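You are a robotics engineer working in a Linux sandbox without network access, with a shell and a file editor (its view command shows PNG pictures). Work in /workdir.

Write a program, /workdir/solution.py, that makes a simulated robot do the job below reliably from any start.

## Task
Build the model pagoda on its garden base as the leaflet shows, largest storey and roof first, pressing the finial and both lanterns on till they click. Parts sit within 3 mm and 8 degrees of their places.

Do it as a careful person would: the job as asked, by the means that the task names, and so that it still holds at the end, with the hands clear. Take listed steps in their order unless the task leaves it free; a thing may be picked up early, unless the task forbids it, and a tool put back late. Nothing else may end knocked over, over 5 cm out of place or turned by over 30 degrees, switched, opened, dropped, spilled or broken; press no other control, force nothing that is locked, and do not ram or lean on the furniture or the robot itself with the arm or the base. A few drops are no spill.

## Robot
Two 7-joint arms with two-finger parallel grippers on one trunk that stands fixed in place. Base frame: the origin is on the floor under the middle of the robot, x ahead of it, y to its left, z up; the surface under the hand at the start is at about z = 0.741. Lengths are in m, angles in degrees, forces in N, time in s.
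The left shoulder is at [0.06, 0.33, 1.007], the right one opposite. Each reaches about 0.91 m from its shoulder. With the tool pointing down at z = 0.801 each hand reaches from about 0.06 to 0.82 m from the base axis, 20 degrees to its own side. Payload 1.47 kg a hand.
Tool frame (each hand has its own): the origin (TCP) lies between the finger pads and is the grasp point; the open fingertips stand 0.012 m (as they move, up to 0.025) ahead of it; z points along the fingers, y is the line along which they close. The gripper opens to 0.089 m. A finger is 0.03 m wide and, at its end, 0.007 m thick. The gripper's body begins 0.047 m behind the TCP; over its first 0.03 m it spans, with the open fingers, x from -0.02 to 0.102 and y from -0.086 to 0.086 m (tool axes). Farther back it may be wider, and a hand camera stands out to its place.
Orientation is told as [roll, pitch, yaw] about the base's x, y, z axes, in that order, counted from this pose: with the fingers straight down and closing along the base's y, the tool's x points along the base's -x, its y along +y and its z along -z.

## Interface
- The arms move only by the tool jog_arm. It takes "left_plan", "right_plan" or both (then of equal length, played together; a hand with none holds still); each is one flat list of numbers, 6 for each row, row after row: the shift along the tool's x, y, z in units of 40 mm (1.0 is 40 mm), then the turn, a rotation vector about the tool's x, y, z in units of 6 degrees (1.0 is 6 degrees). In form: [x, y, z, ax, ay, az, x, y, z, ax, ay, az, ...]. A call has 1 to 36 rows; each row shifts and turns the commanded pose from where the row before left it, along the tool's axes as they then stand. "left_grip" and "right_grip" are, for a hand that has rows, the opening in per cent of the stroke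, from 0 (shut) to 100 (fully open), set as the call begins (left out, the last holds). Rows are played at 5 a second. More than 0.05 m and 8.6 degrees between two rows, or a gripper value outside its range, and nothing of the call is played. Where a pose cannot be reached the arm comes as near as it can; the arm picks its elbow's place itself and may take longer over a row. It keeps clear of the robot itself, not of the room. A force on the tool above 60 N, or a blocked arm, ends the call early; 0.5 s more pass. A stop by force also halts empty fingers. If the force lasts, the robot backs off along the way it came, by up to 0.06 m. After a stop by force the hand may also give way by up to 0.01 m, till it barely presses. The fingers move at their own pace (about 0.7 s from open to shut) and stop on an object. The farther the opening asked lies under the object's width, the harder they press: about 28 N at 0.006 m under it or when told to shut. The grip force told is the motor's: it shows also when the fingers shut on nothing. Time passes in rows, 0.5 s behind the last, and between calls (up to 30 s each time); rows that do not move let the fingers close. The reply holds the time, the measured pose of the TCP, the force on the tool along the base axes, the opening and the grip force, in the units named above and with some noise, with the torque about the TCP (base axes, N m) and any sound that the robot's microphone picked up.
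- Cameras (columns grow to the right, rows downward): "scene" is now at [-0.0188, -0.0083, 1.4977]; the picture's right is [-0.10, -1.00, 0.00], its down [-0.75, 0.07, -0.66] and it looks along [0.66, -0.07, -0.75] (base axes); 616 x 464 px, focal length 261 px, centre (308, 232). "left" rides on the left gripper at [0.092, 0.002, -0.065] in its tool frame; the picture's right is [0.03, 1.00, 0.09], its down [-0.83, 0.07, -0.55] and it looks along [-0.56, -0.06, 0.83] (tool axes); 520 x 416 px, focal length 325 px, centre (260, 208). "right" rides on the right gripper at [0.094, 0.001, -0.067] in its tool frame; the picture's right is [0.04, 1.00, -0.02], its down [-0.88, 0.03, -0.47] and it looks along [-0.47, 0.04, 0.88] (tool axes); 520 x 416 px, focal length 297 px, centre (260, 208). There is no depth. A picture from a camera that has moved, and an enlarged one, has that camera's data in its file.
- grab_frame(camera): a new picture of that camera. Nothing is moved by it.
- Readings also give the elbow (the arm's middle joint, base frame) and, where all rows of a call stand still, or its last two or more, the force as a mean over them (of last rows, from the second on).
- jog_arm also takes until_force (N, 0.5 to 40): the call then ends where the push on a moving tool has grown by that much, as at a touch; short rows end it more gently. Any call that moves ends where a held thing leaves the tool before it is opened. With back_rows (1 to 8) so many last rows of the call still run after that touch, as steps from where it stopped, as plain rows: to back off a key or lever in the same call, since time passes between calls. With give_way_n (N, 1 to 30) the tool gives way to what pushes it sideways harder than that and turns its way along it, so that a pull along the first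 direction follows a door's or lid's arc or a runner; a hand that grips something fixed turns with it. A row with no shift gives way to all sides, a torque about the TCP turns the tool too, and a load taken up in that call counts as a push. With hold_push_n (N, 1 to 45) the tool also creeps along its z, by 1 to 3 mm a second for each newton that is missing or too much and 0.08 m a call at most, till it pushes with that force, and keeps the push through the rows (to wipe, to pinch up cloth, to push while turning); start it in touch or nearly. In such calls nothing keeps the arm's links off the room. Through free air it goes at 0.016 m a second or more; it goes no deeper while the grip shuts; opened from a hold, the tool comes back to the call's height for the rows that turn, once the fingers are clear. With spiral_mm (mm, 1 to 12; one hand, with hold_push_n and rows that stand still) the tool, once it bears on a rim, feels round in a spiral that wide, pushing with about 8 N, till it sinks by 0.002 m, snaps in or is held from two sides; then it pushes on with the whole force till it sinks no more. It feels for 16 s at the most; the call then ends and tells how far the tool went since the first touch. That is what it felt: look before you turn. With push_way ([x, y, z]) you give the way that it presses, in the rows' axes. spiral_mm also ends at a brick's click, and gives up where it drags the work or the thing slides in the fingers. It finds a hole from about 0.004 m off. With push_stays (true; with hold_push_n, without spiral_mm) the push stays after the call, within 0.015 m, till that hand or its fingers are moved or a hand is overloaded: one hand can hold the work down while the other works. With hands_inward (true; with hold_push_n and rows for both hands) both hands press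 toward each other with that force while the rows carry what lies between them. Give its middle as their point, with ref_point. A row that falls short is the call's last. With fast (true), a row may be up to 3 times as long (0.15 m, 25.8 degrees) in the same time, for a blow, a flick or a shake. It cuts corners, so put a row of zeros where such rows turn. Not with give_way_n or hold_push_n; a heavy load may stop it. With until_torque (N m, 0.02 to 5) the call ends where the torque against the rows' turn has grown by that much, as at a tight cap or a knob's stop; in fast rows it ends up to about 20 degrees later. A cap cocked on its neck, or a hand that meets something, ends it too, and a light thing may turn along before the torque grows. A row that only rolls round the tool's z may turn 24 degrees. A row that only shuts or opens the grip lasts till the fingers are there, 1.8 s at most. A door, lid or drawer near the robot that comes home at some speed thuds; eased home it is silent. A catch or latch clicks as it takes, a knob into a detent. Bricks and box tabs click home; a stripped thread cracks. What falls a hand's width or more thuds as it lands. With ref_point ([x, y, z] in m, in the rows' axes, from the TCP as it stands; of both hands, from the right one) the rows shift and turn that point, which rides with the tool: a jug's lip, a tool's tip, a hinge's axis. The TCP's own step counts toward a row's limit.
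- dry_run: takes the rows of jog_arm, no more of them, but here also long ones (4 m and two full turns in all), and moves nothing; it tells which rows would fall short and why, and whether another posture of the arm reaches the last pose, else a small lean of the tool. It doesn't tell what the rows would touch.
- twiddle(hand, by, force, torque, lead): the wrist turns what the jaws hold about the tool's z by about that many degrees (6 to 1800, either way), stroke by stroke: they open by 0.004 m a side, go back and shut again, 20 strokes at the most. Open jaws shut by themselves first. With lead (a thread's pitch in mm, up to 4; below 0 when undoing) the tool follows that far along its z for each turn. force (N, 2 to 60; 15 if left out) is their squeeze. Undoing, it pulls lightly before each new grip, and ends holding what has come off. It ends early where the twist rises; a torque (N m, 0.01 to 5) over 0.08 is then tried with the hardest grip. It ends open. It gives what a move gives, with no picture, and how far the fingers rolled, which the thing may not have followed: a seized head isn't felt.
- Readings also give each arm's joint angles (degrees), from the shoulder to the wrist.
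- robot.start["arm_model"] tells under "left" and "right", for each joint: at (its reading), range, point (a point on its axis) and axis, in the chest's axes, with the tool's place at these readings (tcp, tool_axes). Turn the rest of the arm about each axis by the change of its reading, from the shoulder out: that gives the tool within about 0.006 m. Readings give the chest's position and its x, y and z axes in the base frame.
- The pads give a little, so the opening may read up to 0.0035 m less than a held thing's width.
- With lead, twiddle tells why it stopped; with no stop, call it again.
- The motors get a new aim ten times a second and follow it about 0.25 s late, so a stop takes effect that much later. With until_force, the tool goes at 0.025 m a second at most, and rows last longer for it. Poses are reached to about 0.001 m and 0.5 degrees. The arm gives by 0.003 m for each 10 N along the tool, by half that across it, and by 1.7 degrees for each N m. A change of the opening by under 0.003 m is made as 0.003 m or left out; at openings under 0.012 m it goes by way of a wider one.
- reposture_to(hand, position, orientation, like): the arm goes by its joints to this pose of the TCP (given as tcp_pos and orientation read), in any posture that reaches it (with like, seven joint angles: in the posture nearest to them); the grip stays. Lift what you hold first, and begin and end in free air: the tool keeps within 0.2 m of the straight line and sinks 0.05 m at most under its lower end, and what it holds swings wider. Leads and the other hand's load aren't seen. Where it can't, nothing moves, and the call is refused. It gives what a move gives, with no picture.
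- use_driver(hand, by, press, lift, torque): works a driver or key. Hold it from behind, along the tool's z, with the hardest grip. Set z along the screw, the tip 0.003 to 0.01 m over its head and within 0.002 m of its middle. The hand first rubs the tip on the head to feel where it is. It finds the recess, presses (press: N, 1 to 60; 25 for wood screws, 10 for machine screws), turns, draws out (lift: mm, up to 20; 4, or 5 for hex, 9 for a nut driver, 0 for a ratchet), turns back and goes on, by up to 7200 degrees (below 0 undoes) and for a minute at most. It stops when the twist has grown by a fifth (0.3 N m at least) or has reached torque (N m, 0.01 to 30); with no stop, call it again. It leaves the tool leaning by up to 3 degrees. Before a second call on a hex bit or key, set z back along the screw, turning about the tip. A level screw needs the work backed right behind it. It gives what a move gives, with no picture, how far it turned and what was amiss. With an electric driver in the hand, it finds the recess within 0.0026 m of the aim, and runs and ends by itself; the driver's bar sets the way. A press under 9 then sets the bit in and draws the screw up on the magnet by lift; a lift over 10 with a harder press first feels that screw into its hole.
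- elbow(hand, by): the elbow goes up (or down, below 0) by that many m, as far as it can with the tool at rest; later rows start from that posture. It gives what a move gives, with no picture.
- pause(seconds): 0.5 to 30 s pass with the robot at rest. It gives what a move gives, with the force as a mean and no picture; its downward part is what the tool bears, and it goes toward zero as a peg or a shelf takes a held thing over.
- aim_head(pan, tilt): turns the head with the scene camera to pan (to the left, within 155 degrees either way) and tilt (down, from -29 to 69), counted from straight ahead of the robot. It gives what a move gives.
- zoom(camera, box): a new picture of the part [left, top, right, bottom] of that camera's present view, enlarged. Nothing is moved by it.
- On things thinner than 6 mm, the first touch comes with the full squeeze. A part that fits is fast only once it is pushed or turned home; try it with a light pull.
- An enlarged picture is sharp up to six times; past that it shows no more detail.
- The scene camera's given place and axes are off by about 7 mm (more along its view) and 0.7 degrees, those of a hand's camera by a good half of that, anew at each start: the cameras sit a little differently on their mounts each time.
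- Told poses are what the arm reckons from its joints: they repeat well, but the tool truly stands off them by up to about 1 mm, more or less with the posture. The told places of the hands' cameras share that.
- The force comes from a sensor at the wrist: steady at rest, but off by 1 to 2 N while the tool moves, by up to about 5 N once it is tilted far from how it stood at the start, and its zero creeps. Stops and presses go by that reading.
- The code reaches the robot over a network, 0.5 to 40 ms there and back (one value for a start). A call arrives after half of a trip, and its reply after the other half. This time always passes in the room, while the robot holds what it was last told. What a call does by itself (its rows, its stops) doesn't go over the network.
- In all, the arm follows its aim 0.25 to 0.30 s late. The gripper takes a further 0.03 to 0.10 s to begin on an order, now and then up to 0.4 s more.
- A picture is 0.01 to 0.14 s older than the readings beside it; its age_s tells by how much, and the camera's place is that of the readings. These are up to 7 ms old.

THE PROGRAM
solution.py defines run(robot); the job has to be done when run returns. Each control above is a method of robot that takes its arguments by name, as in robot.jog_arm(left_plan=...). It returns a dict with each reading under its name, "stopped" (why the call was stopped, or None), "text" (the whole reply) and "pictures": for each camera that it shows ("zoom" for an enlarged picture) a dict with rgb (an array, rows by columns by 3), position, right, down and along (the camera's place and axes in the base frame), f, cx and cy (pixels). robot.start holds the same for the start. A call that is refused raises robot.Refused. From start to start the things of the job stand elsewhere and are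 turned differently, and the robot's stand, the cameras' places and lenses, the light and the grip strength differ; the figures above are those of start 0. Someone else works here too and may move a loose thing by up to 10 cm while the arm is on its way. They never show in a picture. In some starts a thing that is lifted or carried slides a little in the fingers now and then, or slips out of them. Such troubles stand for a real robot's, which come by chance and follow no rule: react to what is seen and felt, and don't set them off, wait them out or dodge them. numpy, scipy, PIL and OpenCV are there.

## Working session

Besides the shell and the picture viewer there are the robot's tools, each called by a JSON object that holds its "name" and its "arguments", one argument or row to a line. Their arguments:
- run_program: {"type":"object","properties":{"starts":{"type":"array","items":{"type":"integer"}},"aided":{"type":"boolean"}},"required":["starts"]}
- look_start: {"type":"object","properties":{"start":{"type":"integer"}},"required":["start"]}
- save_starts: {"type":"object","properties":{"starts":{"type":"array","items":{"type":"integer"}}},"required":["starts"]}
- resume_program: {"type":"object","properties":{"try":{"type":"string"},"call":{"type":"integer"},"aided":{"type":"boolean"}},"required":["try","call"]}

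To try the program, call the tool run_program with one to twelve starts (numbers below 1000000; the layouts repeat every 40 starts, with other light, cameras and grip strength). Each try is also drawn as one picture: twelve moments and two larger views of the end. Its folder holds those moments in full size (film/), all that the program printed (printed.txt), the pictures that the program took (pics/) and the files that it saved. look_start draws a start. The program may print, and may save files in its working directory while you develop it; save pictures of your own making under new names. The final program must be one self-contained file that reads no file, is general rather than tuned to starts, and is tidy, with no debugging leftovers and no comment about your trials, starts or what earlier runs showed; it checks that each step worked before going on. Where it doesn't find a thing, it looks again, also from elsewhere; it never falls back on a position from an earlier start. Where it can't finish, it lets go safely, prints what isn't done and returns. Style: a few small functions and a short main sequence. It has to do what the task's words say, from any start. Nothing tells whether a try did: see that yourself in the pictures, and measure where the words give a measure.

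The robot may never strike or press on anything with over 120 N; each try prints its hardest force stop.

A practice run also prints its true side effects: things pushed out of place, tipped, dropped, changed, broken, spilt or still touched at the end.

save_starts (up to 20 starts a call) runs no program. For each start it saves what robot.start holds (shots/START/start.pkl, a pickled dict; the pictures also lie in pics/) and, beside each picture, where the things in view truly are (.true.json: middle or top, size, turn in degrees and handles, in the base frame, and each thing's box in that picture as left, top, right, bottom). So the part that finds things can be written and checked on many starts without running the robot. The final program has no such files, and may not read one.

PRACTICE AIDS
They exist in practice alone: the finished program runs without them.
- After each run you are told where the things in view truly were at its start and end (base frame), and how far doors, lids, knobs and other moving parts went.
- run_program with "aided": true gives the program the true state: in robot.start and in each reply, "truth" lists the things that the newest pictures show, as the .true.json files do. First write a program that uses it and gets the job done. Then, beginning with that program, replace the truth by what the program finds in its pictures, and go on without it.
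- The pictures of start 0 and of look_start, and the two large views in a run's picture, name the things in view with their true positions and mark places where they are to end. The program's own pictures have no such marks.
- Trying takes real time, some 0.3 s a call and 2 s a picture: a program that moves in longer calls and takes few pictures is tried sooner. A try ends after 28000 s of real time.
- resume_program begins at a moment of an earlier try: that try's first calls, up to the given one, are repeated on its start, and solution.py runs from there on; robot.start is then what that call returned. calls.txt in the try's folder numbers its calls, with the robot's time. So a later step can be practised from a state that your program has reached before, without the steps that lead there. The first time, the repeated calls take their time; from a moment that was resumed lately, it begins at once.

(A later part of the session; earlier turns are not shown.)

```bash
cd /workdir && cat src/j_act.py src/k_main.py
```

```text
# ---------------------------------------------------------------- taking, fitting and letting go

TOUCH, FIRM = 3, 46       # N


def opening(rig, part, tool, width):
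    """How wide the fingers have room to open round a part."""
    gaps = np.array([2, 2.5, 3.5, 5, 7]) * MM
    costs = crowding(np.array([tool] * len(gaps)), width, gaps, rig.obstacles([part])) + MM / gaps
    return width + 2 * gaps[costs.argmin()]


def empty(move):
    return move.arm.width < max(move.width - 5.5 * MM, 1.5 * MM)


def holds(move):
    return -3.5 * MM < move.arm.width - move.width < 1.5 * MM


def check_grip(move):
    if not holds(move):
        raise Trouble(f"the fingers do not hold the {move.part.name} as they should")


def approach(rig, move, width):
    """Brings the opened fingers down round the part, after a last look with the hand's own camera."""
    arm, part = move.arm, move.part
    arm.other.retire()
    arm.grip(width)
    rise = part.points()[:, 2].max() - (part.pose @ move.tool)[2, 3] + 2 * HOVER
    arm.travel(backed_off(part.pose @ move.tool, rise))
    whole, (focus, radius) = arm.camera.whole(), part.handle()
    views = [arm.camera.close_up(whole, focus, radius + 8 * MM)]
    score = settle(rig, part, views, (1.5, 1.5, 1, 0.1, 0.1, 0.3))
    DBG('  hover', score, part.pose, arm.pose)
    SNAP('hover', views, [part], rig)
    if score < ABSENT and share_in_view(rig, part, whole) > 0.6:
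        raise Trouble(f"the {part.name} is no longer where it was")
    tool = part.pose @ move.tool
    arm.follow([backed_off(tool, height) for height in np.r_[rise - 5 * MM:0:-2.5 * MM, 0]], until_force=TOUCH)
    DBG('  down', untwist(inverse(tool) @ arm.pose) * 1000)
    if apart(arm.pose, tool)[0] > 1.8 * MM:
        arm.slide(backed_off(arm.pose, rise), 5 * MM)
        raise Trouble(f"the fingers met something on their way to the {part.name}")


def sidestep(rig, arm):
    """The least level shift that gets a part just gripped out from under whatever overhangs it."""
    fixed, lift = rig.obstacles([arm.load]), np.linspace(0, 2 * HOVER, 8)[:, None] * UP

    def squeeze(aside, boxes):
        path = np.array([frame(spot) for spot in np.r_[np.linspace(0 * aside, aside, 5), aside + lift]])
        gaps = clearances(path[:, None] @ arm.pose @ boxes, fixed)
        return max(0, (np.minimum(gaps[0], 5 * MM) - gaps).max())

    if squeeze(np.zeros(3), arm.hold @ arm.load.boxes) < 4 * MM:
        return np.zeros(3)
    shifts = [turn("z", degrees)[:3, 0] * k * 8 * MM for k in range(7) for degrees in range(0, 360, 20)]
    return min(shifts, key=lambda aside: squeeze(aside, arm.carried_boxes()) + 0.02 * np.linalg.norm(aside))


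def take(rig, move):
    """Grips the part and lifts it."""
    arm, part = move.arm, move.part
    approach(rig, move, opening(rig, part, part.pose @ move.tool, move.width))
    arm.grip(max(0, move.width - 7 * MM))
    arm.load, arm.hold = part, inverse(arm.pose) @ part.pose
    if move.place.support is rig.mat and 2 * MM < move.width - arm.width < 6 * MM:
        move.width = arm.width
        arm.grip(move.width - 7 * MM)
    DBG('  gripped', move.width * 1000, arm.width * 1000, arm.reading("grasp_force"), arm.reading("contact_force"))
    check_grip(move)
    if not depth_in_place(rig, move) and (aside := sidestep(rig, arm)).any():
        DBG('  sidestep', aside * 1000)
        arm.slide(frame(aside + UP * 2 * MM) @ arm.pose, 2.5 * MM, until_force=TOUCH)
    arm.slide(shift(z=max(2 * HOVER, depth_in_place(rig, move))) @ arm.pose, 5 * MM, until_force=4 * TOUCH)
    check_grip(move)


def hand_over(move):
    """Holds the part out to the other hand, and lets go if that gets hold of it."""
    part, onward = move.part, move.onward
    move.arm.travel(tool_at(move, 0))
    check_grip(move)
    tool, away = part.pose @ onward.tool, part.pose[:3, 2] * PARTING
    onward.arm.grip(onward.width + 14 * MM)
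    onward.arm.travel(frame(away) @ tool)
    onward.arm.slide(tool, 3 * MM, until_force=TOUCH)
    onward.arm.grip(onward.width - 7 * MM)
    DBG('  taken over', untwist(inverse(tool) @ onward.arm.pose) * 1000, onward.width * 1000, onward.arm.width * 1000, onward.arm.reading("contact_force"), move.arm.width * 1000)
    if holds(onward):
        onward.arm.load, onward.arm.hold, move.arm.load = part, inverse(onward.arm.pose) @ part.pose, None
    spare, away = (move, -away) if onward.arm.load else (onward, away)
    spare.arm.grip(spare.width + 10 * MM)
    spare.arm.slide(frame(away) @ spare.arm.pose, 5 * MM)
    with contextlib.suppress(Trouble):
        spare.arm.retire()
    if spare is onward:
        raise Trouble(f"the {spare.arm.hand} hand did not get hold of the {part.name}")


def tool_at(move, height):
    """The tool's pose with the held part so far above its place."""
    return move.place.pose(height) @ inverse(move.arm.hold)


def height_of(move):
    return move.part.pose[2, 3] - move.place.pose()[2, 3]


def above_place(move):
    return np.linalg.norm((move.part.pose - move.place.pose())[:2, 3]) < HOVER


def clear_height(rig, place):
    """How far above a place its part is well clear of it, and of the pillar if that runs through it."""
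    pins = [thing.top()[2] - place.pose()[2, 3] for thing in rig.built if thing.long and place.support in rig.built]
    return max([place.entry, *pins]) + HOVER


def depth_in_place(rig, move):
    """How far the part has to rise to be well clear of its place."""
    return above_place(move) * max(0, clear_height(rig, move.place) - height_of(move))


def meeting(move):
    """Points round the mouth of a place and on the end of the part that goes to it."""
    part, mouth = move.part, move.place.pose(move.place.entry)
    end = part.mesh.points[part.mesh.points[:, 2] < 45 * MM]
    return np.r_[apply(shift(z=-8 * MM) @ mouth, end), apply(shift(z=max(0, height_of(move) - move.place.entry)) @ mouth, end)]


def look_on(move, points, eyes):
    """Takes the free hand to where its camera sees the points across these eyes' lines of sight, if it can."""
    arm, place = move.arm, move.place
    sweep = np.concatenate([shift(z=rise) @ arm.boxes() for rise in np.linspace(-height_of(move), HOVER, 4)])
    with contextlib.suppress(Trouble):
        vantage(arm.other, points, [move.part, place.support, place.guide], points.mean(0) - eyes, sweep)


def glance(arms, focus, radius):
    """A close-up and a whole view from each of these hands' cameras."""
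    wholes = [arm.camera.whole() for arm in arms]
    return [(arm.camera.close_up(whole, focus, radius), whole) for arm, whole in zip(arms, wholes)]


def watch(rig, move, points):
    """Looks at the part with the hands' cameras, and trues its pose against what it is to sit on."""
    arm, part, place = move.arm, move.part, move.place
    focus, radius = (points.min(0) + points.max(0)) / 2, np.ptp(points, axis=0).max() / 2 + 15 * MM
    pairs = glance([arm.other] * arm.other.faces(focus), focus, radius)
    if part.long and arm.load:
        look_on(move, points, [arm.eye, arm.other.eye])
        pairs += glance([arm.other], focus, radius)
    else:
        pairs += glance([arm], focus, radius)
    views = [view for pair in pairs for view in pair[:1 + part.long]]
    pivot, spreads = (arm.pose, (2, 0.5, 2, 1.5, 4, 1.5)) if arm.load else (frame(part.centre()), (1.5, 1.5, 2, 3, 3, 3))
    before = part.pose
    score = track(rig, part, views, pivot, spreads)
    near = [thing for thing in (rig.base, *rig.built) if np.linalg.norm(thing.centre() - focus) < radius + thing.radius]
    pin_in_sight = arm.load and height_of(move) > place.entry + 15 * MM
    freedoms = [(thing, thing.pose, (0.1, 0.1, 0.3, 0.1, 0.1, 0.1) if thing.long and pin_in_sight else (0.001,) * 6)
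                for thing in near] + [(part, pivot, spreads)]
    views = fit(freedoms, views, rig.things)
    if part.shape.period == ROUND:
        part.pose = part.pose @ turn("z", -bearing((inverse(before) @ part.pose)[:3, 0]))
    if arm.load:
        arm.hold = inverse(arm.pose) @ part.pose
    DBG('  watch', score, 'off', untwist(inverse(place.pose(place.entry if arm.load else 0)) @ part.pose) * np.repeat([1000, 57.3], 3), 'moved', untwist(inverse(pivot) @ part.pose @ inverse(before) @ pivot) * np.repeat([1000, 57.3], 3), 'support', [certainty(thing, views, rig.things) for thing in near], 'tip' if place.guide else '', place.guide.top() * 1000 if place.guide else '')
    SNAP('watch', views, [f[0] for f in freedoms], rig)
    if arm.load and part.shape.seat and all(certainty(thing, views, rig.things) < 0.8 * ABSENT for thing in near):
        raise Trouble(f"the {place.support.name} is not to be seen under the {part.name}")
    return score


def line_up(rig, move):
    """Brings the held part just over the mouth of its place, by sight."""
    arm, place = move.arm, move.place
    for _ in range(4):
        check_grip(move)
        if watch(rig, move, meeting(move)) < ABSENT:
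            raise Trouble(f"the {move.part.name} is not to be seen between the fingers")
        if np.all(np.less(apart(arm.aim @ arm.hold, place.pose(place.entry + place.gap)), (1.5 * MM, 1.5))):
            return
        if place.gap < HOVER:
            arm.slide(tool_at(move, place.entry + 17 * MM), 5 * MM, until_force=TOUCH)
        arm.slide(tool_at(move, place.entry + place.gap), 3 * MM, until_force=TOUCH)


def lower(move, ring):
    """Lowers the held part into its place, slowly at the mouth and at the end; where it catches, tries a hair aside,
    at spots round the first, second or third ring."""
    arm, place = move.arm, move.place
    hair = (0.5 * ring + 0.7 * move.part.long) * MM
    for aside in [shift()] + [frame(turn("z", degrees)[:3, 0] * hair) for degrees in range(0, 360, 120 // ring)]:
        heights = [height_of(move)]
        while heights[-1] > place.drop:
            midway = place.drop + 6 * MM < heights[-1] < place.entry - 12 * MM
            heights.append(max(place.drop, heights[-1] - (3 if midway else 1) * MM))
        stopped = arm.follow([aside @ tool_at(move, height) for height in heights], until_force=1.3 * TOUCH)
        DBG('  lower', bool(stopped), untwist(inverse(place.pose(height_of(move))) @ move.part.pose)[:2] * 1000, height_of(move) * 1000, arm.reading("contact_force"))
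        check_grip(move)
        if height_of(move) < place.drop + 1.3 * MM:
            return True
        arm.slide(shift(z=3 * MM) @ arm.pose)
    return False


def put(rig, move):
    """Carries the held part to its place and sets it in."""
    arm, part, place = move.arm, move.part, move.place
    arm.travel(tool_at(move, clear_height(rig, place)))
    check_grip(move)
    if place.support is rig.mat:
        return arm.slide(tool_at(move, place.drop), 2 * MM, until_force=TOUCH)
    look_on(move, meeting(move), [arm.eye])
    for ring in (1, 2, 3):
        line_up(rig, move)
        if lower(move, ring):
            return
        arm.slide(shift(z=place.entry + place.gap + 3 * MM - height_of(move)) @ arm.pose, 5 * MM)
    raise Trouble(f"the {part.name} does not go in")


def let_go(rig, move):
    """Opens the fingers and draws them up and away."""
    arm, part = move.arm, move.part
    arm.load = None
    arm.grip(opening(rig, part, arm.pose, max(move.width, arm.width)))
    arm.slide(backed_off(arm.pose, part.points()[:, 2].max() - arm.pose[2, 3] + 1.5 * HOVER), 6 * MM)


def bear_down(rig, arm):
    """Pushes straight down, harder and harder, till there is a click or the push is firm; then eases off.
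    The arm is springy: it is steered back as it drifts aside, and the last part of a firm push comes in one stroke,
    since the robot lets up soon after its tool lags far behind the aim."""
    straight, rest, pushed, stopped = arm.pose[:3, 3], arm.reading("contact_force"), np.zeros(3), None
    while not (rig.clicked or stopped):
        drift, force = straight - arm.pose[:3, 3], arm.reading("contact_force") - rest
        DBG('  press', drift * 1000, force)
        if drift[2] > 10 * MM or force[2] > FIRM - 2 or pushed[2] < -45 * MM:
            break
        step = np.r_[0.8 * (drift + 0.25 * MM * force)[:2], -2 * MM]
        if pushed[2] < -35 * MM:
            step = pushed * (FIRM / max(force[2], 25) - 1)
        stopped = arm.slide(frame(step) @ arm.aim, 40 * MM)
        pushed += step
    if not stopped:
        arm.slide(frame(arm.pose[:3, 3] - straight - pushed + UP * 2 * MM) @ arm.aim, 4 * MM)


def press(rig, part):
    """Presses on a part's point till it clicks. Fingers that have shut over the point stay shut, so as not to drag it."""
    move, seen = plan_press(rig, part), part.pose
    approach(rig, move, move.width)
    arm, part.pose = move.arm, seen
    bear_down(rig, arm)
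    DBG('  eased', arm.reading("contact_force"), arm.width * 1000)
    if arm.width > 3 * MM:
        arm.grip(move.width + 8 * MM)
    arm.slide(shift(z=1.3 * HOVER) @ arm.pose, 4 * MM)
    if not rig.clicked:
        raise Trouble(f"the {part.name} does not click")


def nudge(rig, move):
    """Shoves a part gently with the shut fingers."""
    arm, part = move.arm, move.part
    DBG('nudge', part.name, move.cost, part.pose @ move.tool, move.push * 1000)
    approach(rig, move, 0)
    start = arm.pose[:3, 3]
    arm.slide(frame(move.push) @ arm.aim, 2.5 * MM, until_force=2.5 * TOUCH)
    DBG('  nudged', (arm.pose[:3, 3] - start) * 1000, arm.reading("contact_force"))
    part.pose = frame(arm.pose[:3, 3] - start - unit(move.push) * 3 * MM) @ part.pose
    arm.slide(frame(-unit(move.push) * 2 * MM) @ arm.pose)
    arm.slide(shift(z=2.5 * HOVER) @ arm.pose, 4 * MM)


def seated(part, place):
    """Whether the part sits in its place; one with a guide would be far off if it had missed its hole or pin."""
    off = inverse(place.pose()) @ part.pose
    turned = part.shape.period != ROUND and abs(wrap(bearing(off[:3, 0]), part.shape.period)) > 5
    miss = apply(off, part.middle) - part.middle
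    miss[2] -= np.clip(miss[2], 0, place.drop * place.clicks)
    leeway = (5, 5, 5 if part.long else 2.2) if place.guide else 2.2
    return np.linalg.norm(miss / leeway) < MM and angle(off[:3, 2], UP) < 3 and not turned


def put_back(rig, move, origin):
    """Sets what the fingers still hold down where it came from; a part that has left them has to be found anew."""
    arm, part, tool = move.arm, move.part, origin @ move.tool
    if not empty(move) and apart(arm.pose, tool)[0] > 2 * HOVER:
        arm.slide(shift(z=depth_in_place(rig, move)) @ arm.pose, 5 * MM)
        with contextlib.suppress(Trouble):
            arm.travel(shift(z=2 * HOVER) @ tool)
            if part.long:
                lower(replace(move, place=Place(rig.holder, inverse(rig.holder.pose) @ origin, HOVER, drop=HOVER / 2)), 3)
    if not empty(move):
        arm.slide(shift(z=tool[2, 3] - arm.pose[2, 3]) @ arm.pose, 2 * MM, until_force=TOUCH)
    fallen = empty(move)
    let_go(rig, move)
    if fallen and above_place(move):
        part.pose = move.place.pose()
    elif fallen:
        part.pose = shift(z=rig.mat.pose[2, 3] - part.points()[:, 2].min()) @ part.pose
        rig.forget(part)


def straighten_tower(rig):
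    """Notes that the pillar has drawn the storeys and roofs into line over the plinth."""
    for part in rig.built:
        if part.shape.seat:
            part.pose = frame((rig.base.pose - part.pose)[:3, 3] * (1, 1, 0)) @ part.pose


def carry_out(rig, move):
    """Makes a move, and looks how the part then lies."""
    DBG('move', move.part.name, move.arm.hand, move.cost, 'tool', move.tool, 'to', move.place.pose())
    origin = move.part.pose
    try:
        take(rig, move)
        if move.onward:
            hand_over(move)
            move, origin = move.onward, move.onward.place.pose()
        put(rig, move)
    except Trouble:
        DBG('mishap', __import__('sys').exc_info()[1], move.arm.width * 1000, move.part.pose)
        if move.arm.load:
            put_back(rig, move, origin)
        raise
    let_go(rig, move)
    move.part.pose = shift(z=-height_of(move)) @ move.part.pose
    if move.part.long and move.place.guide:
        move.part.pose = move.place.pose()
        straighten_tower(rig)
    focus, radius = move.part.handle()
    if move.place.support is not rig.mat and watch(rig, move, focus + np.array([[-0.8], [0.8]]) * radius) < ABSENT:
        raise Trouble(f"the {move.part.name} did not stay where it was put")
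    if (pin := move.place.guide) and pin.long and seated(move.part, move.place):
        pin.pose = frame((move.part.top() - pin.top()) * (1, 1, 0)) @ pin.pose
# ---------------------------------------------------------------- the job

def follow_base(rig, whole):
    """Notes any shift of the garden base, and with it of all that is built on it."""
    view, base = rig.head.close_up(whole, rig.base.centre(), 0.15), rig.base
    poses = [about(base, turn("z", yaw)) for yaw in sorted(range(-30, 31, 2), key=abs)]
    found = base.at(match(base, [view], poses, ball(0.11, 1.5 * MM), 1.5 * MM, rig.things)[1])
    score = settle(rig, found, [view], (3, 3, 0.01, 0.01, 0.01, 2))
    DBG('  base', score, untwist(inverse(base.pose) @ found.pose) * np.repeat([1000, 57.3], 3))
    SNAP('base', [view], [found], rig)
    if score > FAINT and np.any(np.greater(apart(base.pose, found.pose), (1.2 * MM, 1))):
        motion = found.pose @ inverse(base.pose)
        for thing in (base, *rig.built):
            thing.pose = motion @ thing.pose


def check_model(rig):
    """Looks the model over with the head camera; an uppermost part that is not in its place no longer counts as built."""
    for arm in rig.arms:
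        arm.retire()
    whole, seats = rig.head.whole(), places(rig)
    follow_base(rig, whole)
    buried = [thing for part in rig.built for thing in (seats[part].support, seats[part].guide)]
    for part in [part for part in rig.built if part not in buried and presence(rig, part, rig.head, whole) < ABSENT]:
        if all(np.linalg.norm(other.centre() - part.centre()) > other.radius for other in rig.loose()):
            inspect(rig, part)
            if part.pose is None or not seated(part, seats[part]):
                rig.built.remove(part)
                raise Trouble(f"the {part.name} is no longer in its place")


def locate(rig, part):
    """Finds just how a part lies, and where its neighbours are."""
    for _ in range(4):
        survey(rig, part)
        inspect(rig, part)
        if all(other.pose is not None or other in rig.unfound for other in rig.parts):
            return
    survey(rig, part)


def perform(rig, part, move):
    if np.isinf(move.cost):
        raise Trouble(f"there is no room to grip the {part.name}")
    (carry_out if move.place else nudge)(rig, move)


def will_be_boxed_in(rig, part):
    """Whether a loose part will be hard to take once the parts before it are in their places."""
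    if part.pose is None or np.linalg.norm(under(rig, part) - rig.base.pose[:3, 3]) > 0.18:
        return False
    seats, poses = places(rig), {other: other.pose for other in rig.parts[:rig.parts.index(part)]}
    for other in poses:
        other.pose = seats[other].pose()
    cost = plan(rig, part, seats[part]).cost
    for other, pose in poses.items():
        other.pose = pose
    return cost > HARD


def clear_site(rig):
    """Moves those parts away that the model would box in."""
    for part in rig.loose():
        for attempt in range(4):
            if not will_be_boxed_in(rig, part):
                break
            DBG('boxed in', part.name, part.pose)
            with contextlib.suppress(Trouble):
                locate(rig, part)
                perform(rig, part, plan_rescue(rig, part, attempt / 2))


def mount(rig, part, mishaps):
    """Gets a part to its place, by as many moves as that takes, and presses it home if it is to click."""
    place = places(rig)[part]
    for _ in range(16):
        locate(rig, part)
        if mishaps:
            check_model(rig)
        if not seated(part, place):
            move = plan(rig, part, place)
            if move.cost + 2 * max(0, mishaps - 1) > HARD and not (part.long and part.pose[2, 2] > 0.9):
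                rescue = plan_rescue(rig, part, mishaps)
                move = rescue if rescue.cost + 5 < move.cost + 2 * mishaps else move
            perform(rig, part, move)
            mishaps = 0
        if seated(part, place):
            if place.clicks and not rig.clicked:
                press(rig, part)
                part.pose = place.pose()
            rig.built, rig.clicked = [*rig.built, part], False
            return
    raise Trouble(f"the {part.name} could not be brought to its place")


def build(rig):
    """Mounts the parts in the leaflet's order and checks the model; a part that gives trouble is tried again."""
    mishaps = dict.fromkeys(rig.parts, 0)
    while True:
        try:
            for part in rig.parts:
                if part not in rig.built:
                    mount(rig, part, mishaps[part])
                    mishaps[part] += 1
            return check_model(rig)
        except Trouble:
            DBG('TROUBLE', __import__('sys').exc_info()[1])
            mishaps[part] += 1
            if mishaps[part] > 6:
                raise


def twice_if_needed(step, *arguments):
    try:
        step(*arguments)
    except Trouble:
        DBG('TROUBLE', __import__('sys').exc_info()[1])
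        step(*arguments)


def run(robot):
    rig = Rig(robot)
    try:
        twice_if_needed(get_ready, rig)
        twice_if_needed(survey, rig, rig.parts[0])
        clear_site(rig)
        build(rig)
    except Trouble as trouble:
        left = [name for name in kit() if name not in [part.name for part in rig.built]]
        print(f"Stopped, because {trouble}. Not done: {', '.join(left) or 'the last check'}.")
    for arm in rig.arms:
        with contextlib.suppress(Trouble):
            arm.retire()
```

```bash
cd /workdir && cat src/a_geometry.py src/b_shapes.py
```

```text
import contextlib
import copy
import functools
import heapq
import itertools
from dataclasses import dataclass, replace

import cv2
import numpy as np
from scipy.spatial.transform import Rotation

MM = 0.001
UP = np.array([0.0, 0.0, 1.0])
HANDS = ("left", "right")
OPEN = 0.089
RANDOM = np.random.default_rng(0)


class Trouble(Exception):
    """A step did not work."""


# ---------------------------------------------------------------- poses (4 x 4 matrices)

def first(items):
    return items[0]


def unit(v):
    v = np.asarray(v, float)
    return v / np.maximum(np.linalg.norm(v, axis=-1, keepdims=True), 1e-12)


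def frame(position=(0, 0, 0), axes=np.eye(3)):
    pose = np.eye(4)
    pose[:3, :3], pose[:3, 3] = axes, position
    return pose


def shift(x=0.0, y=0.0, z=0.0):
    return frame((x, y, z))


def turn(axis, degrees):
    i, j = {"x": (1, 2), "y": (2, 0), "z": (0, 1)}[axis]
    pose, angle = np.eye(4), np.radians(degrees)
    pose[i, i] = pose[j, j] = np.cos(angle)
    pose[j, i], pose[i, j] = np.sin(angle), -np.sin(angle)
    return pose


def twist(v):
    """The pose given by a shift and a rotation vector."""
    return frame(v[:3], Rotation.from_rotvec(v[3:6]).as_matrix())


def untwist(pose):
    return np.r_[pose[:3, 3], Rotation.from_matrix(pose[:3, :3]).as_rotvec()]


def inverse(pose):
    return frame(-pose[:3, :3].T @ pose[:3, 3], pose[:3, :3].T)


def apply(pose, points):
    return np.asarray(points, float) @ pose[:3, :3].T + pose[:3, 3]


def blend(a, b, share):
    return a @ twist(untwist(inverse(a) @ b) * share)


def apart(a, b):
    """Distance and angle between two poses."""
    v = untwist(inverse(a) @ b)
    return np.linalg.norm(v[:3]), np.degrees(np.linalg.norm(v[3:]))


def angle(a, b):
    return np.degrees(np.arccos(np.clip(unit(a) @ unit(b), -1, 1)))


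def bearing(v):
    return np.degrees(np.arctan2(v[1], v[0]))


def level(pose):
    return frame(pose[:3, 3]) @ turn("z", bearing(pose[:3, 0]))


def wrap(degrees, period=360.0):
    return (degrees + period / 2) % period - period / 2


# ---------------------------------------------------------------- meshes for seeing, boxes for keeping clear

class Mesh:
    """Coloured quadrilaterals with the edges between them; 'plain' faces only hide things."""

    def __init__(self, pieces, mm):
        points, faces, self.colours, lined = [], [], [], []
        for piece_points, piece_faces, colours, plain in pieces:
            faces += [[i + len(points) for i in face] for face in piece_faces]
            points += list(piece_points)
            self.colours += colours
            lined += [not plain] * len(piece_faces)
        self.points, self.faces = np.array(points, float) * mm, np.array(faces)
        self.colours = np.array(self.colours)
        corners = self.points[self.faces]
        self.normals = unit(np.cross(corners[:, 2] - corners[:, 0], corners[:, 3] - corners[:, 1]))
        shared = {}
        for k in np.flatnonzero(lined):
            for i, j in zip(faces[k], np.roll(faces[k], 1)):
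                if np.abs(self.points[i] - self.points[j]).max() > 1e-7:
                    shared.setdefault((min(i, j), max(i, j)), []).append(k)
        self.edges = np.array(list(shared)).reshape(-1, 2).astype(int)
        self.sides = np.array([(k[0], k[-1]) for k in shared.values()]).reshape(-1, 2).astype(int)
        a, b = self.sides.T
        self.border = a == b
        self.sharp = ((self.normals[a] * self.normals[b]).sum(1) < 0.8) | (self.colours[a] != self.colours[b])
        self.low, self.high = self.points.min(0), self.points.max(0)


def lathe(profile, colours, sides=4, at=(0, 0), stretch=0.0):
    """Sweeps (radius, height) pairs round a square or a circle, which may be stretched along x."""
    phase = (np.arange(sides) + 0.5) * 2 * np.pi / sides
    ring = np.c_[np.cos(phase), np.sin(phase)] * (2 ** 0.5 if sides == 4 else 1.002)
    points = [(at[0] + r * x + stretch * np.sign(x), at[1] + r * y, z) for r, z in profile for x, y in ring]
    faces = [[k * sides + i, k * sides + (i + 1) % sides, (k + 1) * sides + (i + 1) % sides, (k + 1) * sides + i]
             for k in range(len(profile) - 1) for i in range(sides)]
    return points, faces, list(np.repeat(np.broadcast_to(colours, len(profile) - 1), sides)), False


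def patch(corners, colour, plain=False):
    return corners, [[0, 1, 2, 3]], [colour], plain


def box(x, y, z):
    """A box between these limits (mm; one number means either way), as the map from a cube."""
    limits = np.array([(-v, v) if np.isscalar(v) else sorted(v) for v in (x, y, z)]) * MM
    return frame(limits.mean(1), np.diag(np.ptp(limits, axis=1) / 2))


def box_faces(boxes):
    points, faces = lathe([(1, -1), (1, 1)], "any")[:2]
    cube = np.array(points)[faces + [[3, 2, 1, 0], [4, 5, 6, 7]]]
    return np.concatenate([apply(one, cube) for one in boxes])


def clearances(moving, fixed, most=20 * MM):
    """For each set of moving boxes and each fixed box, the gap between them (below 0: they overlap)."""
    if len(moving) > 200:
        return np.concatenate([clearances(half, fixed, most) for half in np.array_split(moving, 2)])
    offsets = moving[:, :, None, :3, 3] - fixed[:, :3, 3]
    spans = np.abs(moving[..., :3, :3]).sum(-1)[:, :, None] + np.abs(fixed[:, :3, :3]).sum(-1)
    k, a, b = np.nonzero((np.abs(offsets) - spans < most).all(-1))
    edges = np.concatenate([moving[k, a, :3, :3], fixed[b, :3, :3]], 2)
    ways = unit(edges.transpose(0, 2, 1))
    ways = np.concatenate([ways, unit(np.cross(ways[:, :3, None], ways[:, None, 3:]).reshape(-1, 9, 3) + 1e-9)], 1)
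    gaps = np.abs(ways @ offsets[k, a, b, :, None])[..., 0] - np.abs(ways @ edges).sum(2)
    result = np.full((len(moving), len(fixed)), most)
    np.minimum.at(result, (k, b), gaps.max(1))
    return result
# ---------------------------------------------------------------- the kit (mm at nominal size, from each foot up)

ROUND = 30          # the period of a round part
SHAFT = 202.8       # the pillar without its pin


def leaning(*degrees):
    return tuple(turn("y", lean) for lean in degrees)


@dataclass
class Shape:
    pieces: list
    boxes: list
    colour: str = "any"
    period: int = 360           # it looks the same after a turn by so many degrees
    bands: tuple = ()           # where it can be gripped: (width, length, lowest, highest[, frame])
    seat: float = 0.0           # the height at which it bears the next part
    entry: float = 0.0          # how far above the seat that part first meets it
    rests: tuple = leaning(0)   # the attitudes in which it can rest
    hole: float = 0.0           # half the width of a hole in its underside that takes a finger's corner


def tiers(*steps):
    """Stacked square boxes, each given by its half width and its top."""
    return [box(half, half, (low, high)) for (half, high), (_, low) in zip(steps, ((0, 0),) + steps)]


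def storey(half, height):
    top = height + 5.85
    walls = lathe([(5.25, 0), (half - 0.8, 0), (half, 0.8), (half, height), (9.35, height), (9.35, top - 1.2),
                   (8.15, top), (6.45, top), (5.25, top - 1.2), (5.25, 0)], ["orange"] * 4 + ["wood"] * 4 + ["any"])
    columns, rows = ((-0.843, -0.414), (-0.3, 0.3), (0.414, 0.843)), ((0.752, 0.928), (0.194, 0.667), (0.119, 0.66))
    panels = [(*columns[k], *rows[0], "white") for k in range(3)] + [(*columns[k], *rows[1], "white") for k in (0, 2)]
    painted = [patch(apply(turn("z", side), np.array([(1, a, c), (1, b, c), (1, b, d), (1, a, d)])
                           * (half + 0.08, half, height)), colour)
               for a, b, c, d, colour in panels + [(*columns[1], *rows[2], "any")] for side in range(0, 360, 90)]
    return Shape([walls, *painted], tiers((half, height), (9.35, top)), "orange", 90,
                 ((2 * half, 2 * half, 0, height),), height, 5.9, leaning(0, 90, 180))


def roof(eave, held, colour):
    rim, inner = held + 3.5, held + 0.45
    profile = [(9.7, 0), (eave - 0.3, 0), (eave, 3.2), (rim, 11.7), (rim, 20.15), (inner + 1.2, 20.15), (inner, 18.9),
               (inner, 11.5), (9.7, 11.5), (9.7, 0)]
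    colours = ["stone", "any", "slate"] + [colour] * 4 + ["slate", "any"]
    return Shape([lathe(profile, colours)], tiers((eave, 8), ((eave + rim) / 2, 11.2), (rim, 20.15)), "slate", 90,
                 ((2 * rim, 2 * rim, 11.7, 20.15),), 11.5, 8.65, leaning(0, 180), hole=9.7)


def stair():
    side = [(10.56, 0.8), (-10.56, 0.8), (-10.56, 5.7), (-5.25, 5.7), (-5.25, 9.6), (0, 9.6), (0, 13.4), (10.56, 13.4)]
    steps = ([(x, y, z) for x, z in side for y in (-14.4, 14.4)],
             [[i + 1, i, (i + 2) % 16, (i + 3) % 16] for i in range(0, 16, 2)], ["stone"] * 8, False)
    flanks = [patch([(a, 14.4 * s, 0), (b, 14.4 * s, 0), (b, 14.4 * s, z), (a, 14.4 * s, z)][::-s], "stone", True)
              for s in (-1, 1) for (a, z), (b, _) in zip(side[2::2], side[3::2])]
    return Shape([steps, *flanks], [box(10.6, 14.4, (0, 13.4))], "stone", 360,
                 ((28.8, 16, 0, 11), (21.1, 28, 1, 5.7, turn("z", 90))),
                 rests=(*leaning(0, 90, 180, 216), turn("x", 90), turn("x", -90)))


def lantern():
    profile = [(3.1, 0), (8.65, 0), (8.65, 7.7), (4.3, 9.6), (4.3, 16.3), (7.7, 18.25), (7.7, 20.2), (5.8, 20.2),
               (5.8, 26.85), (10.1, 26.85), (10.1, 28.35), (2.9, 32.65), (2.9, 34.55), (0.55, 37.5), (0, 37.5)]
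    return Shape([lathe(profile, ["stone"] * 7 + ["any"] + ["stone"] * 6, 20)], tiers((9.2, 31), (3, 37.5)),
                 "stone", ROUND, ((20.2, 0, 26, 29), (17.3, 0, 0, 7.7)), rests=leaning(0, 86))


def block():
    profile = [(4, 0), (10.75, 0), (11.52, 0.8), (11.52, 11.55), (2.8, 11.55), (2.8, 1.1), (4, 0)]
    return Shape([lathe(profile, "gold")], tiers((11.52, 11.55)), "gold", 90, ((23.05, 23, 0, 11.5),), 11.55,
                 rests=leaning(0, 90))


def ringed_spire():
    profile = [(2.8, 0), (8.65, 0), (8.65, 1.9), (4.5, 5.75), (4.5, 8), (7.85, 8), (7.85, 9.45), (6.3, 34.9),
               (6.3, 36.3), (4.5, 36.3), (4.5, 38.4), (2.8, 38.4), (2.8, 0)]
    colours = ["gold"] * 5 + ["any", "gold", "any"] + ["gold"] * 3 + ["any"]
    return Shape([lathe(profile, colours, 20)], tiers((8.65, 5), (7.4, 30), (6.2, 36.3), (4.5, 38.4)), "gold", ROUND,
                 ((14.4, 0, 8, 36),), 38.4, rests=leaning(0, 94))


def finial():
    profile = [(2.8, 0), (6.7, 0), (6.7, 8.65), (3.85, 10.55), (6.5, 14.4), (5.75, 18.25), (3.2, 21.2), (0.6, 24), (0, 24)]
    return Shape([lathe(profile, "gold", 20)], tiers((6.7, 20), (4, 24)), "gold", ROUND, ((13.4, 0, 0, 8.65),), rests=leaning(0, 92))


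def pillar():
    profile = [(0, 0), (3.6, 0), (4.8, 1.5), (4.8, SHAFT), (2.4, SHAFT), (2.4, 262.4), (1.1, 263.9), (0, 263.9)]
    return Shape([lathe(profile, ["wood"] * 4 + ["gold"] * 3, 20)], tiers((4.8, SHAFT), (2.4, 263.9)), "gold", ROUND,
                 ((4.8, 0, 225, 262),), rests=leaning(0, 90))


def holder():
    return Shape([lathe([(19, 0), (19, 28), (5.6, 28), (5.6, 0)], "wood")], [box(20, 22, (0, 28))], "wood", 90)


def garden_base():
    rounding = [(67.3 + 1.9 * np.cos(a), 8.3 + 1.9 * np.sin(a)) for a in np.radians([0, 30, 60, 90])]
    ground = lathe([(69.2, 1.5), *rounding, (65.25, 10.2), (65.25, 13.44), (0, 13.44)], ["any"] * 6 + ["gravel"],
                   at=(-21.1, 0), stretch=12.45)
    plinth = lathe([(36.46, 13.44), (36.46, 24.96), (29.76, 24.96), (29.76, 28.85), (26.5, 28.85), (25.45, 27.85),
                    (25.45, 24.96), (6.5, 24.96), (5.24, 23.75), (5.24, 13.44)], ["stone"] * 8 + ["any"])
    pegs = [lathe([(2.82, 13.44), (2.82, 18.25), (1.8, 19.2), (0, 19.2)], "any", 16, (-81.5, y)) for y in (-48, 48)]
    recess = patch([(-58.65, -14.9, 13.5), (-35, -14.9, 13.5), (-35, 14.9, 13.5), (-58.65, 14.9, 13.5)], "any")
    boxes = [box((-102.5, 60.3), 69, (0, 13.44)), box(36.5, 36.5, (0, 25)), box(30, 30, (0, 28.9)),
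             box((-85, -78), (45, 51), (0, 19.2)), box((-85, -78), (-51, -45), (0, 19.2))]
    return Shape([ground, plinth, *pegs, recess], boxes, "gravel", 360, (), 24.96, 3.9)


def cutting_mat():
    top = patch([(-114, -421, 0), (114, -421, 0), (114, 421, 0), (-114, 421, 0)], "any")
    return Shape([top], [box(114.5, 424, (-50, 0))])


def leaflet():
    sheet = patch(apply(turn("y", 30), [(0, -210, 0), (0, -210, 297), (0, 210, 297), (0, 210, 0)]), "gravel")
    return Shape([sheet], [turn("y", 29.5) @ box((1.5, 150), 213, (-20, 305))], "gravel")


def surroundings():
    """The desk and room for its other things, counted from the garden base."""
    boxes = [box((-200, 460), 900, (-700, -7)), box((-460, -200), 900, (-700, -35)),
             box((100, 190), (-60, 900), (-7, 22)), box((190, 460), 900, (-7, 150)), box((390, 460), 900, (0, 900)),
             box((-45, 90), (475, 900), (-7, 80)), box((-30, 80), (500, 900), (-7, 115)),
             box((-140, 190), (-900, -550), (-7, 40)),
             box((-460, 460), (-900, -780), (-700, 900)), box((-200, 460), (-900, -630), (220, 900))]
    return Shape([patch([(-200, -900, -7), (460, -900, -7), (460, 900, -7), (-200, 900, -7)], "any")], boxes)


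def unexplored():
    """Room for the loose parts and the leaflet while nothing has been found."""
    return np.array([box(200, 550, (0, 55)), box((-10, 90), (-440, -330), (0, 290)),
                     shift(0.1) @ turn("y", 28) @ box((0, 150), (-510, -10), (0, 310))])


def kit():
    """The parts in the leaflet's order."""
    halves, heights = (24.96, 22.56, 20.16, 17.76, 15.36, 11.52), (32.64, 25.92, 25.92, 25.92, 25.92)
    shapes = {"left lantern": lantern(), "right lantern": lantern(), "stair": stair()}
    for k in range(5):
        shapes[f"storey {k + 1}"] = storey(halves[k], heights[k])
        shapes[f"roof {k + 1}"] = roof(49.9 - 3.84 * k, halves[k + 1], "red" if k < 4 else "gold")
    return {**shapes, "pillar": pillar(), "spire block": block(), "ringed spire": ringed_spire(), "finial": finial()}


class Thing:
    """A shape at its true size, and where it is."""

    def __init__(self, name, shape, scale=1.0, pose=None):
        self.name, self.shape, self.pose, self.mm = name, shape, pose, scale * MM
        self.mesh = Mesh(shape.pieces, self.mm)
        self.boxes = np.diag([scale, scale, scale, 1]) @ np.array(shape.boxes)
        self.middle = (self.mesh.low + self.mesh.high) / 2
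        self.radius = np.linalg.norm(self.mesh.points - self.middle, axis=1).max()
        self.long = bool(self.mesh.high[2] > 10 * self.mesh.high[1])

    def centre(self):
        return apply(self.pose, self.middle)

    def points(self):
        return apply(self.pose, self.mesh.points)

    def faces(self):
        return self.points()[self.mesh.faces]

    def top(self):
        return apply(self.pose, UP * self.mesh.high)

    def handle(self):
        """Centre and radius of the thing, or of its upper end if it is long."""
        return (self.top() - 0.035 * self.pose[:3, 2], 0.04) if self.long else (self.centre(), self.radius)

    def at(self, pose):
        twin = copy.copy(self)
        twin.pose = pose
        return twin
```

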